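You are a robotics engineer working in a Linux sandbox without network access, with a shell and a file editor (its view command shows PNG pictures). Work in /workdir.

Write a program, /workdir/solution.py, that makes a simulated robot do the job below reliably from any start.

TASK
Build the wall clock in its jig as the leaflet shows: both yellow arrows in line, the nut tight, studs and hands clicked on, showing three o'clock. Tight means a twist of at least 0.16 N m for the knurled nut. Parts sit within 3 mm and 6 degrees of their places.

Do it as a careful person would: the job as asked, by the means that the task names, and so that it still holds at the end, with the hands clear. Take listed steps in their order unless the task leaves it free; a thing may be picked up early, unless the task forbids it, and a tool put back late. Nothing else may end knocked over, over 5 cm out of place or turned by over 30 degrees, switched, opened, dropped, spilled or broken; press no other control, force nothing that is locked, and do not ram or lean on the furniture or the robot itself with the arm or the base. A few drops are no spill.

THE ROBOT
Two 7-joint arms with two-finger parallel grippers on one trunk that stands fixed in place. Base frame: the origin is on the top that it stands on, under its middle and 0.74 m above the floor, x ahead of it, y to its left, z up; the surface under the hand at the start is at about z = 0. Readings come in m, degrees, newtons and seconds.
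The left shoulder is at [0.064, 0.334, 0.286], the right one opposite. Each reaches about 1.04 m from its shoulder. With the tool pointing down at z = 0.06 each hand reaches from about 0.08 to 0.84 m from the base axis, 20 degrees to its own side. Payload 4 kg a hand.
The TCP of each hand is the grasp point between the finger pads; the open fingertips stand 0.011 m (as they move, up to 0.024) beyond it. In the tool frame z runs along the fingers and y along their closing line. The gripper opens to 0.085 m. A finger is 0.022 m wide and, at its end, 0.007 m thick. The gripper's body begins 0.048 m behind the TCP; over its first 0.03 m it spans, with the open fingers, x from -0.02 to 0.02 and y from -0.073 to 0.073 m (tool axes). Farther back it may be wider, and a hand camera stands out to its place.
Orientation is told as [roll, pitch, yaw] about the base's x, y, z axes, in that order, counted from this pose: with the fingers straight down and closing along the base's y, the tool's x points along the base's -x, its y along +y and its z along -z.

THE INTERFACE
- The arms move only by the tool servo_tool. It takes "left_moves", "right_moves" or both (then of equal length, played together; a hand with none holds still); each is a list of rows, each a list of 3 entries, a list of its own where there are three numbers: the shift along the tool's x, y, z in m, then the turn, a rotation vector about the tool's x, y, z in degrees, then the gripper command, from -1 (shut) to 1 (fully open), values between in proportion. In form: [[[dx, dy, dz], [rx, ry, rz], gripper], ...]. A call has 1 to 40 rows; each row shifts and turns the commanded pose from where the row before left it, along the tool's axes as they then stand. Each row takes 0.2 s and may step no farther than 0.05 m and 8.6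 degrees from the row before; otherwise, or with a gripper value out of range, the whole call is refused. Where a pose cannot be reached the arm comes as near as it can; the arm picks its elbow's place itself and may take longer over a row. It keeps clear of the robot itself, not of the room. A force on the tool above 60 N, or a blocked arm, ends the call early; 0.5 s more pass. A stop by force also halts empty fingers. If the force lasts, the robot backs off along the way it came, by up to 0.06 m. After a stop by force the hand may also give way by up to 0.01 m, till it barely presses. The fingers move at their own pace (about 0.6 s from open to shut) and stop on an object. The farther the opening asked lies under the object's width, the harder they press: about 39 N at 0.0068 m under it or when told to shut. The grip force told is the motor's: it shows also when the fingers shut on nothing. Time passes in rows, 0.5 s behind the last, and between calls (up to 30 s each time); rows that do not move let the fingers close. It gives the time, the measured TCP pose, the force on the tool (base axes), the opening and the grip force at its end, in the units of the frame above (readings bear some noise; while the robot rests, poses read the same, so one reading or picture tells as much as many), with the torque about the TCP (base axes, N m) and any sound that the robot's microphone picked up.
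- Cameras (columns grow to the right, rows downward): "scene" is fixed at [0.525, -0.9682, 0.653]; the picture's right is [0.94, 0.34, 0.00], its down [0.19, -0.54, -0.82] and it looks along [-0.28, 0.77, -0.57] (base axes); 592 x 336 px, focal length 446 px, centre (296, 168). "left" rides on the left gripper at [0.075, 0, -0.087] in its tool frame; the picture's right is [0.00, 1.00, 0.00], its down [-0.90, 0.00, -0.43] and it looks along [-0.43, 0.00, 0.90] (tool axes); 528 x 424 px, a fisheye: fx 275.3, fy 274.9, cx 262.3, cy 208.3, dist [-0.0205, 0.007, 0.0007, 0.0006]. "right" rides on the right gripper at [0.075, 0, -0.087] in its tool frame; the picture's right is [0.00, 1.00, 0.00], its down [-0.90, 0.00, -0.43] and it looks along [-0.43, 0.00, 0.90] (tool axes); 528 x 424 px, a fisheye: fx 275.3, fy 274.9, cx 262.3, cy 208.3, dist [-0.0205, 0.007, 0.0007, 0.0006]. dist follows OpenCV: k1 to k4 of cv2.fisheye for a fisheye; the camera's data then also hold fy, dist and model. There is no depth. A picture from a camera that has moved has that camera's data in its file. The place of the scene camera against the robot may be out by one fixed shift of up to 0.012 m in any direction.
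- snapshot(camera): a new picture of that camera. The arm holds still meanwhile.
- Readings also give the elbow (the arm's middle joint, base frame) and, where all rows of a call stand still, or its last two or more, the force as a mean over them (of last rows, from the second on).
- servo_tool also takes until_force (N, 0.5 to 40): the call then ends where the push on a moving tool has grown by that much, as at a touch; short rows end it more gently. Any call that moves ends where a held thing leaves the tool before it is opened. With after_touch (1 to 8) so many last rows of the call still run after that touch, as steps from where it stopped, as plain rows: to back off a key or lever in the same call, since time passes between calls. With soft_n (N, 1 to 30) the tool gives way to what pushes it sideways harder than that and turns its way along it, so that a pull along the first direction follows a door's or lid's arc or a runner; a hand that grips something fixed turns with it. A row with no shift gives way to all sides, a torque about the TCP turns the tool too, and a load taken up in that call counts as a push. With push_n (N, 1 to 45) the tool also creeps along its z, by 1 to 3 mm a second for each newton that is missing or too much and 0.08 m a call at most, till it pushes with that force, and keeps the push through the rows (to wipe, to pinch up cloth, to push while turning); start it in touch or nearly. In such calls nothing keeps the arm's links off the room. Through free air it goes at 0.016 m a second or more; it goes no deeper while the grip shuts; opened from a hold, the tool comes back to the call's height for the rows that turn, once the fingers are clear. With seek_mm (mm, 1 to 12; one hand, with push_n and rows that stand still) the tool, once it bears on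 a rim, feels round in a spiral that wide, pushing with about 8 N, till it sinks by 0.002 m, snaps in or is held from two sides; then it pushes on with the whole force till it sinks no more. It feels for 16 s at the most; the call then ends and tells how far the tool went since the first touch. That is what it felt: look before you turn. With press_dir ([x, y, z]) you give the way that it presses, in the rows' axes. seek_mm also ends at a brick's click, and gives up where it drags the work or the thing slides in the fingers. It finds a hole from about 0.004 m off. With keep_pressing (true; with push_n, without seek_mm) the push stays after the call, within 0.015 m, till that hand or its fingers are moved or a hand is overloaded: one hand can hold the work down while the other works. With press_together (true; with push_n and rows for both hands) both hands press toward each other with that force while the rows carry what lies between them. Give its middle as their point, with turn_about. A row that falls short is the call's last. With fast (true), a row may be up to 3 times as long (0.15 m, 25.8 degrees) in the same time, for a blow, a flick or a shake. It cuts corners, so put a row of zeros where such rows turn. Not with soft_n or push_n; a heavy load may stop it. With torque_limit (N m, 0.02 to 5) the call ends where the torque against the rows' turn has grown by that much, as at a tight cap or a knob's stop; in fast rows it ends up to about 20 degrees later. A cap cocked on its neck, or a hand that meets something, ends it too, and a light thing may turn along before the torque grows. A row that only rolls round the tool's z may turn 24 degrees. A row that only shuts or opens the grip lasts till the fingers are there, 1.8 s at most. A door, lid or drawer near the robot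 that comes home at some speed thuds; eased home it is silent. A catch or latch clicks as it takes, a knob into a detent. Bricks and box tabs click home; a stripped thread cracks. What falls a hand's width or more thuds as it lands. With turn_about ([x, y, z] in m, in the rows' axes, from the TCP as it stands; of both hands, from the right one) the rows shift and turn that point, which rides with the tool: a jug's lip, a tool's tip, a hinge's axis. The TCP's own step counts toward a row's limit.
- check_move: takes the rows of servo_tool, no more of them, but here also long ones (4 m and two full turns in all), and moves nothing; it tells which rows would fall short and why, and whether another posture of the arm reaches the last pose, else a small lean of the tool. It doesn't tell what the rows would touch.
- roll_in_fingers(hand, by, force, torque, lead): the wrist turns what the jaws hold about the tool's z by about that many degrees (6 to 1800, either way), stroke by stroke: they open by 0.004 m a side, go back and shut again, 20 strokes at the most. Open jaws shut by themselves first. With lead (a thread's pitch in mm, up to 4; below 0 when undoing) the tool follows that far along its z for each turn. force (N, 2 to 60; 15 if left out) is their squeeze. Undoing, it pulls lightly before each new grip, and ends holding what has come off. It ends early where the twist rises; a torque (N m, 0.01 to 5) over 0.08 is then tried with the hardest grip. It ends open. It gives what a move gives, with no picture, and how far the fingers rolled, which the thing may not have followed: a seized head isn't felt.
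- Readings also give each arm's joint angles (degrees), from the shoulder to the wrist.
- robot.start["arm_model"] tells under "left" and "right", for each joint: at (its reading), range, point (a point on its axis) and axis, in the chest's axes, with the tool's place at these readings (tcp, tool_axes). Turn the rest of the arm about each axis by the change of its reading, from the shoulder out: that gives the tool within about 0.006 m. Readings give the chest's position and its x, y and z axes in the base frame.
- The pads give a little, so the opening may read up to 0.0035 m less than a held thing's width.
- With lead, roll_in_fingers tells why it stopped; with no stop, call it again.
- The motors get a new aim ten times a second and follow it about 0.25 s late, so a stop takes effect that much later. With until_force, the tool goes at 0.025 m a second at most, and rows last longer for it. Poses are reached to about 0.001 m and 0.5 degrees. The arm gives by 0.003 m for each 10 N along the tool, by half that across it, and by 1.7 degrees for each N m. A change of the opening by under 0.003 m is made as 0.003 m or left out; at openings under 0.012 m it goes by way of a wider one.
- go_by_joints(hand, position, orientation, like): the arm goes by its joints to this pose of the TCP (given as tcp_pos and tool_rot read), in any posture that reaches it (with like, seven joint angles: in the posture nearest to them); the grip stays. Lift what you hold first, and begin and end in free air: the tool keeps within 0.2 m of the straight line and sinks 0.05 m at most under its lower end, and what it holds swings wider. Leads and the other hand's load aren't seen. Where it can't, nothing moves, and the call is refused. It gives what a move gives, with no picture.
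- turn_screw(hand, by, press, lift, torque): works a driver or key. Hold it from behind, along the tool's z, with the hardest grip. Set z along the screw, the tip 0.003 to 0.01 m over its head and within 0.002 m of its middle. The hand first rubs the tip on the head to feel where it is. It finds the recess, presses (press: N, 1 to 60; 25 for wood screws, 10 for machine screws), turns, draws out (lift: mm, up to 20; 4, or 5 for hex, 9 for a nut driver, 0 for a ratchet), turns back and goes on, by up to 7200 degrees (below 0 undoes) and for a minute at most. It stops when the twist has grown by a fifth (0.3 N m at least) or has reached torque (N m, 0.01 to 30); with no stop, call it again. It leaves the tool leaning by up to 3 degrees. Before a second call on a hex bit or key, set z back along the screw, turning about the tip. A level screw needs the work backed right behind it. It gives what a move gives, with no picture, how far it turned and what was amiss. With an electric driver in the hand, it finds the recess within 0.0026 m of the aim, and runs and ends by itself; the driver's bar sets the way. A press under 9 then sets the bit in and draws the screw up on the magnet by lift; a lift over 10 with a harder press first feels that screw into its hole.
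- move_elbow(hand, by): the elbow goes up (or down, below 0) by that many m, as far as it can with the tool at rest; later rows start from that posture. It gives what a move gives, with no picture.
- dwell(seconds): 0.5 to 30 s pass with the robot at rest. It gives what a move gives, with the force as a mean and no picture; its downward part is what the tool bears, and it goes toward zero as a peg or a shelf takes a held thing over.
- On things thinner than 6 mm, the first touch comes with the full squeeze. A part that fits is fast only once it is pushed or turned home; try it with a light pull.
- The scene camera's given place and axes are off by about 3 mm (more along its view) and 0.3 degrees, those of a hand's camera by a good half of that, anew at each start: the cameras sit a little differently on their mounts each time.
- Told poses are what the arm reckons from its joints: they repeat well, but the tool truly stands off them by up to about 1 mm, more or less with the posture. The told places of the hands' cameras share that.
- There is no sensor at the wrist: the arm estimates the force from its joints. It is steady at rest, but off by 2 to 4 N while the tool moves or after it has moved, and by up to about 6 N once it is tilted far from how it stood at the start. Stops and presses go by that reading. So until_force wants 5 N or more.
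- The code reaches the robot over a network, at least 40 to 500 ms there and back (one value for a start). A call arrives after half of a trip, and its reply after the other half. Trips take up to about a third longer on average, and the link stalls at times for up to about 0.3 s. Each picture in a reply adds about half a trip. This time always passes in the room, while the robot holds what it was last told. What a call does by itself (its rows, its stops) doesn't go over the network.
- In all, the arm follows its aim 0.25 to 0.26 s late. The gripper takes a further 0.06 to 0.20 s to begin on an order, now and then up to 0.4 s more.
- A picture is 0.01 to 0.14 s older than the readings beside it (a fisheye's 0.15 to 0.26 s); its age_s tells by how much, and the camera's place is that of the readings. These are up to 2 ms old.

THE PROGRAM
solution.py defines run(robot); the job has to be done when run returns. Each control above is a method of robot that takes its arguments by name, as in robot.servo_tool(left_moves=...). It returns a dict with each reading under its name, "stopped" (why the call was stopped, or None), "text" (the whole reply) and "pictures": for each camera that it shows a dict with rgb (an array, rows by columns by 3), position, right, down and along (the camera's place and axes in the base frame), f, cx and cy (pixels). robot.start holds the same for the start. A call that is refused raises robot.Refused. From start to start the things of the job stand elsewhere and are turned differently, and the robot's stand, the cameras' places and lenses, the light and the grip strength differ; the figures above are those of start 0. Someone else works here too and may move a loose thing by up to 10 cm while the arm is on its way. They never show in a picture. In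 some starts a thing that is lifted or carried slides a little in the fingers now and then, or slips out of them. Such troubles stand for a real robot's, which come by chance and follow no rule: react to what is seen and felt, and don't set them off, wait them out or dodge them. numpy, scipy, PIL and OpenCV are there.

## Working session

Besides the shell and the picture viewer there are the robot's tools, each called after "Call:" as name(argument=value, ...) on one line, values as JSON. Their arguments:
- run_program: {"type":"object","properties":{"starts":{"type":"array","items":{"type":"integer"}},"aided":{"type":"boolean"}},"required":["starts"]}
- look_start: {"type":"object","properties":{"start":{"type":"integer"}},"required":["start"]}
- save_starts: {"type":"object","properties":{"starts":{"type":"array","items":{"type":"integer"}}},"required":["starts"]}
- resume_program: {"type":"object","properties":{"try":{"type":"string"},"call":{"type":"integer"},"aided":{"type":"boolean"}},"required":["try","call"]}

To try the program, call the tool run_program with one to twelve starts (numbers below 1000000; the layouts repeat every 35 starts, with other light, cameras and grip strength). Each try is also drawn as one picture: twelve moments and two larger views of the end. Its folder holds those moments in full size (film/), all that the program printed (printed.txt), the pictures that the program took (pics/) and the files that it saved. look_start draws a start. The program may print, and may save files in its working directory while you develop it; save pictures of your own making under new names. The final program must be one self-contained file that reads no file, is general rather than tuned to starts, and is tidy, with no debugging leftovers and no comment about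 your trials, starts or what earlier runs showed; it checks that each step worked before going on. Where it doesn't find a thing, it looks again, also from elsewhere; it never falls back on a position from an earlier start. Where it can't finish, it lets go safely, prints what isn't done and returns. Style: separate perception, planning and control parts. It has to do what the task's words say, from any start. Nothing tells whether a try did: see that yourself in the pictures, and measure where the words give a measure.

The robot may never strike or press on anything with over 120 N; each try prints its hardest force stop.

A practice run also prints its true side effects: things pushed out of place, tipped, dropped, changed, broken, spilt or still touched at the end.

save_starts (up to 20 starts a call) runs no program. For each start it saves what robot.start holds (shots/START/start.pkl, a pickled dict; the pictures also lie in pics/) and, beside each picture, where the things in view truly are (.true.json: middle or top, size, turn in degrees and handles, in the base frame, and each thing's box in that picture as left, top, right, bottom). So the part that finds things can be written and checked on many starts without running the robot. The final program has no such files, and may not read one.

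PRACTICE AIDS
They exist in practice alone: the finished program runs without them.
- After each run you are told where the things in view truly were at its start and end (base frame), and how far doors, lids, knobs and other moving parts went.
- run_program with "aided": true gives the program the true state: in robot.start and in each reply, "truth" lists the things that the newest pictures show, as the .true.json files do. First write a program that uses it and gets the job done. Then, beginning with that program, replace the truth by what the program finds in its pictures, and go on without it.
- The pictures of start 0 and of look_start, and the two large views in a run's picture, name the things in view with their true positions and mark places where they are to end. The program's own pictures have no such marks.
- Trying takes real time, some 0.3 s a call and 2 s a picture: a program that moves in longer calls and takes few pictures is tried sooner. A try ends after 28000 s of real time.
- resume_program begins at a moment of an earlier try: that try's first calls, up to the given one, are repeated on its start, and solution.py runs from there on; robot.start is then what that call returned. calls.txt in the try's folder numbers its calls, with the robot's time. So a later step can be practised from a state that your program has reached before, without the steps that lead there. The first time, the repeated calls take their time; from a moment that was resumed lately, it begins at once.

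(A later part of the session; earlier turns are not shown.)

Call:
run_program(starts=[0,1,2,3], aided=true)

```text
start 0: the program ran to its end; ended at 41 s after 34 calls; force stops 0; side effects: none; picture: runs/007_start0/film.png
truly, at the start (base frame, m): clock movement middle [0.059, -0.157, 0.026], turned -17.0 degrees; rubber washer middle [0.356, -0.302, 0.019], turned -45.0 degrees; poured disc middle [0.214, 0.066, 0.057], turned -20.0 degrees; steel washer middle [0.392, -0.339, 0.019], turned -45.0 degrees; knurled nut middle [0.467, -0.342, 0.012], turned 41.0 degrees; hour hand middle [0.408, -0.296, 0.022], turned -51.0 degrees; minute hand middle [0.471, -0.287, 0.018], turned -135.0 degrees; gold hour stud middle [0.26, -0.408, 0.008], turned -149.0 degrees; white hour stud middle [0.216, -0.215, 0.006], turned -86.0 degrees; white hour stud middle [0.629, -0.381, 0.006], turned 169.0 degrees; gold hour stud middle [0.204, -0.339, 0.008], turned 172.0 degrees; white hour stud middle [0.434, -0.006, 0.006], turned 36.0 degrees; white hour stud middle [0.321, -0.37, 0.006], turned -72.0 degrees; gold hour stud middle [0.687, -0.23, 0.008], turned -142.0 degrees; white hour stud middle [0.691, -0.112, 0.006], turned 11.0 degrees; white hour stud middle [0.574, -0.308, 0.006], turned -75.0 degrees
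truly, at the end (base frame, m): clock movement middle [0.059, -0.157, 0.026], turned -17.0 degrees; rubber washer middle [0.356, -0.302, 0.019], turned -45.0 degrees; poured disc middle [0.214, 0.066, 0.057], turned -20.0 degrees; steel washer middle [0.392, -0.339, 0.019], turned -45.0 degrees; knurled nut middle [0.467, -0.342, 0.012], turned 41.0 degrees; hour hand middle [0.408, -0.296, 0.022], turned -51.0 degrees; minute hand middle [0.471, -0.287, 0.018], turned -135.0 degrees; gold hour stud middle [0.26, -0.408, 0.008], turned -149.0 degrees; white hour stud middle [0.216, -0.215, 0.006], turned -86.0 degrees; white hour stud middle [0.629, -0.381, 0.006], turned 169.0 degrees; gold hour stud middle [0.204, -0.339, 0.008], turned 172.0 degrees; white hour stud middle [0.434, -0.006, 0.006], turned 36.0 degrees; white hour stud middle [0.321, -0.37, 0.006], turned -72.0 degrees; gold hour stud middle [0.687, -0.23, 0.008], turned -142.0 degrees; white hour stud middle [0.691, -0.112, 0.006], turned 11.0 degrees; white hour stud middle [0.574, -0.308, 0.006], turned -75.0 degrees
begin 1798308611.257288
right goj [ 0.42 -0.45  0.2 ] err [ 0.3  0.1 -0.2] want [ -19.   17.    0.  108.   -0.   55. -101.] got [-15.9, 16.6, 3.4, 108.2, -1.2, 55.1, -100.2] fkerr [-0.   0.   0.4] sim 3.1 real 2.3 None
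roll [0.4207, -0.45, 0.2003] [0.1, 0.5, -107.6] [-67.7, 56.7, -97.1, 106.4, 56.0, 86.3, 32.5] 3.2 None
roll back [0.4198, -0.4503, 0.2002] [0.0, -0.1, 59.6] [9.9, 18.6, 37.3, 109.0, -13.5, 56.8, -87.1] 3.0 None
fast [0.3763, -0.4868, 0.2002] [0.1, 0.0, -139.7] [-77.7, 33.4, -75.6, 110.9, 36.2, 64.7, 27.8] 2.8 None
elbow [0.3764, -0.4864, 0.2] [-58.3, 18.2, -40.4, 111.4, 14.5, 55.4, 50.9] 2.0999999999999996
right goj [ 0.42 -0.45  0.12] err [-0.6  0.  -0.3] want [-19.  25.   0. 115.  -0.  41.  19.] got [-18.7, 24.5, 0.0, 115.1, -0.1, 40.2, 18.6] fkerr [ 0.4 -0.1  0.2] sim 2.6 real 1.9 None
step 0.003
[[-0.6  0.2  0.   0.1  0.2  0.1 -0.7  0.2 -0.1 -0.2  0.3  0.4  0.2 -0.3]
 [ 0.   0.1  0.1  0.   0.   0.   0.1 -0.1  0.2  0.1  0.   0.  -0.3 -0.7]
 [-0.4  0.2  0.  -0.1  0.   0.2 -0.2  0.6 -0.1  0.  -0.5  0.6 -0.2 -0.4]
 [ 0.   0.   0.   0.   0.   0.   0.   0.   0.   0.   0.   0.   0.   0. ]
 [ 0.   0.   0.   0.   0.   0.  -0.1  0.   0.   0.   0.   0.  -0.1  0. ]]
step 0.001
[[ 0.2  0.5  0.1  0.1 -0.1 -0.3 -0.1 -0.5 -0.2  0.1  0.2  0.2  0.2  0.1]
 [-0.7 -0.8  0.1  0.1  0.4  0.2  0.2  0.4 -0.9 -0.7  0.3  0.4  0.2  0.3]
 [-0.5  0.2  0.3  0.3  0.1  0.  -0.3 -0.4  0.  -0.5  0.1  0.2  0.1  0. ]
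 [ 0.   0.   0.   0.   0.   0.   0.   0.   0.   0.   0.   0.   0.   0. ]
 [-0.   0.1 -0.  -0.  -0.  -0.  -0.  -0.  -0.  -0.  -0.  -0.  -0.  -0. ]]
end 1798308645.829895 34.57260727882385

start 1: the program ran to its end; ended at 51 s after 34 calls; force stops 0; side effects: none; picture: runs/007_start1/film.png
truly, at the start (base frame, m): clock movement middle [0.103, -0.088, 0.026], turned 122.0 degrees; rubber washer middle [0.356, -0.302, 0.019], turned -45.0 degrees; poured disc middle [0.214, 0.066, 0.057], turned -20.0 degrees; steel washer middle [0.392, -0.339, 0.019], turned -45.0 degrees; knurled nut middle [0.449, -0.366, 0.012], turned 39.0 degrees; hour hand middle [0.409, -0.293, 0.022], turned -45.0 degrees; minute hand middle [0.43, -0.272, 0.019], turned -136.0 degrees; gold hour stud middle [0.573, -0.337, 0.008], turned -54.0 degrees; white hour stud middle [0.465, -0.502, 0.006], turned -140.0 degrees; white hour stud middle [0.439, -0.069, 0.006], turned -3.0 degrees; gold hour stud middle [0.588, -0.376, 0.008], turned -129.0 degrees; white hour stud middle [0.323, -0.365, 0.006], turned 33.0 degrees; white hour stud middle [0.265, -0.417, 0.006], turned -58.0 degrees; gold hour stud middle [0.274, -0.244, 0.008], turned 27.0 degrees; white hour stud middle [0.402, -0.21, 0.008], turned 11.0 degrees; white hour stud middle [0.352, 0.012, 0.006], turned -167.0 degrees
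truly, at the end (base frame, m): clock movement middle [0.103, -0.088, 0.026], turned 122.0 degrees; rubber washer middle [0.356, -0.302, 0.019], turned -45.0 degrees; poured disc middle [0.214, 0.066, 0.057], turned -20.0 degrees; steel washer middle [0.392, -0.339, 0.019], turned -45.0 degrees; knurled nut middle [0.449, -0.366, 0.012], turned 39.0 degrees; hour hand middle [0.409, -0.293, 0.022], turned -45.0 degrees; minute hand middle [0.43, -0.272, 0.019], turned -136.0 degrees; gold hour stud middle [0.573, -0.337, 0.008], turned -54.0 degrees; white hour stud middle [0.465, -0.502, 0.006], turned -140.0 degrees; white hour stud middle [0.439, -0.069, 0.006], turned -3.0 degrees; gold hour stud middle [0.588, -0.376, 0.008], turned -129.0 degrees; white hour stud middle [0.323, -0.365, 0.006], turned 33.0 degrees; white hour stud middle [0.265, -0.417, 0.006], turned -58.0 degrees; gold hour stud middle [0.274, -0.244, 0.008], turned 27.0 degrees; white hour stud middle [0.402, -0.21, 0.008], turned 11.0 degrees; white hour stud middle [0.352, 0.012, 0.006], turned -167.0 degrees
begin 1798308610.2087743
right goj [ 0.42 -0.45  0.2 ] err [-0.2  1.1  0.4] want [ -19.   17.    0.  108.   -0.   55. -101.] got [-18.0, 16.5, 0.5, 108.2, -0.1, 55.1, -101.2] fkerr [0.2 0.2 0.3] sim 2.8 real 2.1 None
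roll [0.4205, -0.4506, 0.2004] [0.3, 0.1, -107.9] [-67.5, 56.6, -97.2, 106.6, 56.3, 86.5, 31.8] 3.4 None
roll back [0.4197, -0.4494, 0.2002] [-0.1, -0.1, 59.9] [10.3, 18.5, 37.5, 109.2, -13.5, 56.6, -86.9] 3.3 None
fast [0.3769, -0.4866, 0.2003] [0.1, 0.1, -139.8] [-77.9, 33.6, -75.8, 110.9, 36.3, 64.8, 27.6] 3.0 None
elbow [0.377, -0.4863, 0.2002] [-60.6, 19.0, -43.6, 111.2, 15.9, 55.9, 49.5] 2.3000000000000007
right goj [ 0.42 -0.45  0.12] err [-0.3 -0.3  0.1] want [-19.  25.   0. 115.  -0.  41.  19.] got [-19.1, 24.8, -0.3, 114.5, 0.0, 41.0, 19.0] fkerr [ 0.2 -0.7 -0.2] sim 3.1 real 2.2 None
step 0.003
[[-0.1  0.   0.4 -0.1 -0.2  0.1 -0.4  0.   0.1 -0.1  0.   0.1  0.2 -0.5]
 [-0.5 -0.5  0.5  0.2  0.4  0.  -0.1  0.  -0.1 -0.2  0.  -0.2 -0.1  0. ]
 [-0.2  0.4 -0.3  0.5  0.4  0.3 -0.  -0.3 -0.4 -0.3  0.2  0.1 -0.   0.2]
 [ 0.   0.   0.   0.   0.   0.   0.   0.   0.   0.   0.   0.   0.   0. ]
 [-0.  -0.  -0.  -0.  -0.  -0.  -0.  -0.  -0.  -0.  -0.  -0.  -0.   0.1]]
step 0.001
[[ 0.1  0.   0.   0.   0.   0.  -0.1 -0.2  0.   0.   0.1  0.   0.  -0.1]
 [ 0.1  0.2  0.1 -0.   0.2 -0.   0.1 -0.  -0.2 -0.3 -0.  -0.  -0.1  0.1]
 [ 0.  -0.1  0.1  0.1  0.2  0.   0.   0.  -0.2  0.1 -0.1  0.   0.  -0.3]
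 [ 0.   0.   0.   0.   0.   0.   0.   0.   0.   0.   0.   0.   0.   0. ]
 [ 0.   0.   0.   0.   0.   0.   0.   0.   0.   0.   0.   0.   0.   0. ]]
end 1798308651.7729623 41.56418824195862

start 2: the program ran to its end; ended at 43 s after 34 calls; force stops 0; side effects: none; picture: runs/007_start2/film.png
truly, at the start (base frame, m): clock movement middle [0.062, -0.203, 0.026], turned 128.0 degrees; rubber washer middle [0.32, -0.267, 0.019], turned -45.0 degrees; poured disc middle [0.179, 0.101, 0.057], turned -20.0 degrees; steel washer middle [0.357, -0.303, 0.019], turned -45.0 degrees; knurled nut middle [0.408, -0.313, 0.012], turned 29.0 degrees; hour hand middle [0.374, -0.258, 0.022], turned -45.0 degrees; minute hand middle [0.425, -0.264, 0.018], turned -134.0 degrees; gold hour stud middle [0.553, -0.282, 0.008], turned -147.0 degrees; white hour stud middle [0.209, -0.279, 0.006], turned 154.0 degrees; white hour stud middle [0.16, -0.296, 0.006], turned -179.0 degrees; gold hour stud middle [0.261, -0.155, 0.014], turned -122.0 degrees; white hour stud middle [0.248, -0.035, 0.012], turned -31.0 degrees; white hour stud middle [0.413, -0.04, 0.006], turned -95.0 degrees; gold hour stud middle [0.287, 0.069, 0.008], turned 148.0 degrees; white hour stud middle [0.088, -0.049, 0.006], turned 100.0 degrees; white hour stud middle [0.233, -0.207, 0.006], turned 40.0 degrees
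truly, at the end (base frame, m): clock movement middle [0.062, -0.203, 0.026], turned 128.0 degrees; rubber washer middle [0.32, -0.267, 0.019], turned -45.0 degrees; poured disc middle [0.179, 0.101, 0.057], turned -20.0 degrees; steel washer middle [0.357, -0.303, 0.019], turned -45.0 degrees; knurled nut middle [0.408, -0.313, 0.012], turned 29.0 degrees; hour hand middle [0.374, -0.258, 0.022], turned -45.0 degrees; minute hand middle [0.425, -0.264, 0.018], turned -134.0 degrees; gold hour stud middle [0.553, -0.282, 0.008], turned -147.0 degrees; white hour stud middle [0.209, -0.279, 0.006], turned 154.0 degrees; white hour stud middle [0.16, -0.296, 0.006], turned -179.0 degrees; gold hour stud middle [0.261, -0.155, 0.014], turned -122.0 degrees; white hour stud middle [0.248, -0.035, 0.012], turned -31.0 degrees; white hour stud middle [0.413, -0.04, 0.006], turned -95.0 degrees; gold hour stud middle [0.287, 0.069, 0.008], turned 148.0 degrees; white hour stud middle [0.088, -0.049, 0.006], turned 100.0 degrees; white hour stud middle [0.233, -0.207, 0.006], turned 40.0 degrees
begin 1798308609.921159
right goj [ 0.42 -0.45  0.2 ] err [-0.4  0.   0. ] want [ -19.   17.    0.  108.   -0.   55. -101.] got [-15.8, 16.6, 3.7, 108.3, -1.4, 55.1, -99.6] fkerr [-0.   0.1 -0.4] sim 3.6 real 2.9 None
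roll [0.4203, -0.4505, 0.2001] [0.2, 0.4, -107.7] [-67.8, 56.5, -97.0, 106.5, 56.0, 86.1, 32.4] 3.3 None
roll back [0.4198, -0.45, 0.1999] [-0.2, -0.1, 59.7] [10.5, 18.6, 37.8, 109.2, -13.6, 56.5, -86.9] 3.0 None
fast [0.3765, -0.4871, 0.2001] [0.0, -0.1, -139.8] [-77.6, 33.5, -75.4, 110.8, 36.2, 64.8, 27.8] 2.8 None
elbow [0.3767, -0.4861, 0.1996] [-61.1, 19.2, -44.3, 111.3, 16.2, 55.8, 49.2] 2.0
right goj [ 0.42 -0.45  0.12] err [-0.1 -0.3 -0.2] want [-19.  25.   0. 115.  -0.  41.  19.] got [-18.5, 24.7, 0.1, 114.8, 0.1, 40.7, 18.8] fkerr [-0.4  0.3 -0.3] sim 2.8 real 2.2 None
step 0.003
[[ 0.2  0.2  0.3  0.1  0.2  0.1 -0.1 -0.1 -0.1 -0.1 -0.3  0.1 -0.  -0. ]
 [-0.  -0.2 -0.   0.3  0.1  0.1  0.1 -0.   0.2  0.1 -0.2 -0.1  0.1  0.1]
 [-0.7  0.2  0.5  0.4  0.3  0.  -0.1 -0.2  0.  -0.2 -0.6  0.   0.  -0.1]
 [ 0.   0.   0.   0.   0.   0.   0.   0.   0.   0.   0.   0.   0.   0. ]
 [ 0.   0.   0.   0.   0.   0.   0.   0.   0.   0.   0.   0.   0.   0. ]]
step 0.001
[[-0.1  0.1 -0.  -0.   0.2 -0.2 -0.  -0.1 -0.  -0.2  0.1  0.1  0.4  0.1]
 [-0.1 -0.2 -0.1 -0.3 -0.1  0.   0.   0.   0.2  0.2  0.1 -0.1 -0.2  0. ]
 [ 0.3 -0.2 -0.2 -0.3 -0.4 -0.  -0.4 -0.2 -0.   0.8  0.2  0.2  0.4  0.1]
 [ 0.   0.   0.   0.   0.   0.   0.   0.   0.   0.   0.   0.   0.   0. ]
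 [ 0.   0.   0.   0.   0.   0.   0.   0.   0.   0.   0.   0.   0.   0. ]]
end 1798308646.0247173 36.10355877876282

start 3: the program ran to its end; ended at 54 s after 34 calls; force stops 0; side effects: none; picture: runs/007_start3/film.png
truly, at the start (base frame, m): clock movement middle [0.141, -0.153, 0.026], turned -87.0 degrees; rubber washer middle [0.32, -0.267, 0.019], turned -45.0 degrees; poured disc middle [0.179, 0.101, 0.057], turned -20.0 degrees; steel washer middle [0.368, -0.315, 0.014], turned -42.0 degrees; knurled nut middle [0.413, -0.327, 0.012], turned 45.0 degrees; hour hand middle [0.374, -0.258, 0.022], turned -45.0 degrees; minute hand middle [0.425, -0.243, 0.028], turned -140.0 degrees; gold hour stud middle [0.492, -0.379, 0.008], turned 12.0 degrees; white hour stud middle [0.657, -0.107, 0.006], turned -175.0 degrees; white hour stud middle [0.603, -0.244, 0.006], turned 138.0 degrees; gold hour stud middle [0.322, -0.356, 0.008], turned 150.0 degrees; white hour stud middle [0.534, -0.265, 0.006], turned -17.0 degrees; white hour stud middle [0.225, -0.206, 0.006], turned -120.0 degrees; gold hour stud middle [0.221, -0.273, 0.008], turned 90.0 degrees; white hour stud middle [0.62, -0.125, 0.006], turned 167.0 degrees; white hour stud middle [0.597, -0.189, 0.006], turned -78.0 degrees
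truly, at the end (base frame, m): clock movement middle [0.141, -0.153, 0.026], turned -87.0 degrees; rubber washer middle [0.32, -0.267, 0.019], turned -45.0 degrees; poured disc middle [0.179, 0.101, 0.057], turned -20.0 degrees; steel washer middle [0.368, -0.315, 0.014], turned -42.0 degrees; knurled nut middle [0.413, -0.327, 0.012], turned 45.0 degrees; hour hand middle [0.374, -0.258, 0.022], turned -45.0 degrees; minute hand middle [0.425, -0.243, 0.028], turned -140.0 degrees; gold hour stud middle [0.492, -0.379, 0.008], turned 12.0 degrees; white hour stud middle [0.657, -0.107, 0.006], turned -175.0 degrees; white hour stud middle [0.603, -0.244, 0.006], turned 138.0 degrees; gold hour stud middle [0.322, -0.356, 0.008], turned 150.0 degrees; white hour stud middle [0.534, -0.265, 0.006], turned -17.0 degrees; white hour stud middle [0.225, -0.206, 0.006], turned -120.0 degrees; gold hour stud middle [0.221, -0.273, 0.008], turned 90.0 degrees; white hour stud middle [0.62, -0.125, 0.006], turned 167.0 degrees; white hour stud middle [0.597, -0.189, 0.006], turned -78.0 degrees
begin 1798308612.3125947
right goj [ 0.42 -0.45  0.2 ] err [0.2 0.3 0.4] want [ -19.   17.    0.  108.   -0.   55. -101.] got [-16.1, 16.6, 3.0, 108.2, -0.9, 55.2, -100.5] fkerr [-0.5  0.1 -0.2] sim 12.5 real 9.0 None
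roll [0.4204, -0.4498, 0.2004] [0.0, 0.0, -107.9] [-67.2, 56.6, -97.0, 106.4, 56.1, 86.7, 31.9] 3.3 None
roll back [0.4198, -0.4501, 0.2005] [-0.2, -0.2, 59.7] [10.1, 18.4, 37.4, 109.2, -13.5, 56.5, -87.0] 3.0 None
fast [0.3762, -0.4864, 0.1998] [0.0, 0.1, -139.8] [-77.8, 33.5, -75.6, 111.0, 36.2, 64.6, 27.8] 3.0 None
elbow [0.3764, -0.486, 0.1998] [-61.0, 19.1, -44.1, 111.4, 15.9, 55.7, 49.5] 2.099999999999998
right goj [ 0.42 -0.45  0.12] err [-0.3  0.2 -0.2] want [-19.  25.   0. 115.  -0.  41.  19.] got [-18.6, 24.7, 0.1, 114.8, -0.3, 40.7, 19.2] fkerr [ 0.   0.4 -0.2] sim 2.8 real 2.5 None
step 0.003
[[-0.4  0.1  0.1 -0.1 -0.3  0.  -0.2 -0.3  0.3  0.1  0.1  0.3  0.2  0. ]
 [ 0.  -0.1  0.  -0.1  0.1 -0.1  0.1  0.2 -0.2 -0.1  0.   0.1 -0.1 -0.2]
 [-0.7 -0.4  0.6  0.1 -0.   0.5 -0.1  0.3 -0.3  0.3 -0.2 -0.3  0.2  0.1]
 [ 0.   0.   0.   0.   0.   0.   0.   0.   0.   0.   0.   0.   0.   0. ]
 [-0.1  0.   0.   0.   0.   0.  -0.1  0.   0.   0.  -0.1  0.   0.  -0.1]]
step 0.001
[[ 0.2 -0.   0.2  0.2 -0.   0.1  0.1 -0.   0.2  0.1 -0.1 -0.1 -0.2 -0.3]
 [ 0.   0.   0.  -0.1 -0.2  0.1  0.  -0.1  0.   0.   0.2  0.   0.   0. ]
 [ 0.1  0.  -0.1 -0.3 -0.4 -0.3 -0.4 -0.4 -0.4  0.6  0.5  0.3  0.4  0.4]
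 [ 0.   0.   0.   0.   0.   0.   0.   0.   0.   0.   0.   0.   0.   0. ]
 [ 0.   0.   0.   0.   0.   0.   0.   0.   0.   0.   0.   0.   0.   0. ]]
end 1798308656.0940657 43.781471252441406
```

```bash
cd /workdir; grep -h -E '^(begin|end)' runs/00[7-9]*/printed.txt runs/01*/printed.txt; cat runs/007_start0/printed.txt
```

```text
begin 1798308611.257288
end 1798308645.829895 34.57260727882385
begin 1798308610.2087743
end 1798308651.7729623 41.56418824195862
begin 1798308609.921159
end 1798308646.0247173 36.10355877876282
begin 1798308612.3125947
end 1798308656.0940657 43.781471252441406
begin 1798308611.257288
right goj [ 0.42 -0.45  0.2 ] err [ 0.3  0.1 -0.2] want [ -19.   17.    0.  108.   -0.   55. -101.] got [-15.9, 16.6, 3.4, 108.2, -1.2, 55.1, -100.2] fkerr [-0.   0.   0.4] sim 3.1 real 2.3 None
roll [0.4207, -0.45, 0.2003] [0.1, 0.5, -107.6] [-67.7, 56.7, -97.1, 106.4, 56.0, 86.3, 32.5] 3.2 None
roll back [0.4198, -0.4503, 0.2002] [0.0, -0.1, 59.6] [9.9, 18.6, 37.3, 109.0, -13.5, 56.8, -87.1] 3.0 None
fast [0.3763, -0.4868, 0.2002] [0.1, 0.0, -139.7] [-77.7, 33.4, -75.6, 110.9, 36.2, 64.7, 27.8] 2.8 None
elbow [0.3764, -0.4864, 0.2] [-58.3, 18.2, -40.4, 111.4, 14.5, 55.4, 50.9] 2.0999999999999996
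right goj [ 0.42 -0.45  0.12] err [-0.6  0.  -0.3] want [-19.  25.   0. 115.  -0.  41.  19.] got [-18.7, 24.5, 0.0, 115.1, -0.1, 40.2, 18.6] fkerr [ 0.4 -0.1  0.2] sim 2.6 real 1.9 None
step 0.003
[[-0.6  0.2  0.   0.1  0.2  0.1 -0.7  0.2 -0.1 -0.2  0.3  0.4  0.2 -0.3]
 [ 0.   0.1  0.1  0.   0.   0.   0.1 -0.1  0.2  0.1  0.   0.  -0.3 -0.7]
 [-0.4  0.2  0.  -0.1  0.   0.2 -0.2  0.6 -0.1  0.  -0.5  0.6 -0.2 -0.4]
 [ 0.   0.   0.   0.   0.   0.   0.   0.   0.   0.   0.   0.   0.   0. ]
 [ 0.   0.   0.   0.   0.   0.  -0.1  0.   0.   0.   0.   0.  -0.1  0. ]]
step 0.001
[[ 0.2  0.5  0.1  0.1 -0.1 -0.3 -0.1 -0.5 -0.2  0.1  0.2  0.2  0.2  0.1]
 [-0.7 -0.8  0.1  0.1  0.4  0.2  0.2  0.4 -0.9 -0.7  0.3  0.4  0.2  0.3]
 [-0.5  0.2  0.3  0.3  0.1  0.  -0.3 -0.4  0.  -0.5  0.1  0.2  0.1  0. ]
 [ 0.   0.   0.   0.   0.   0.   0.   0.   0.   0.   0.   0.   0.   0. ]
 [-0.   0.1 -0.  -0.  -0.  -0.  -0.  -0.  -0.  -0.  -0.  -0.  -0.  -0. ]]
end 1798308645.829895 34.57260727882385grep: runs/01*/printed.txt: No such file or directory
```

```bash
cd /workdir; ls; ls src tools exp runs; wc -l src/* tools/* exp/*
```

```text
exp
pics
runs
shots
solution.py
src
start0
tools
v
exp:
base.py
e1.py
e2.py
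e3.py
e4.py
kin.py

runs:
003_start5
004_start0
005_start0
006_start0
007_start0
007_start1
007_start2
007_start3

src:
10_geometry.py
20_models.py
30_camera.py

tools:
dev.py
ld.py
mont.py
t2.py
truth.py
  232 src/10_geometry.py
    9 src/20_models.py
  146 src/30_camera.py
   48 tools/dev.py
   36 tools/ld.py
   15 tools/mont.py
   17 tools/t2.py
   14 tools/truth.py
   71 exp/base.py
   15 exp/e1.py
   30 exp/e2.py
   24 exp/e3.py
   17 exp/e4.py
   41 exp/kin.py
  715 total
```

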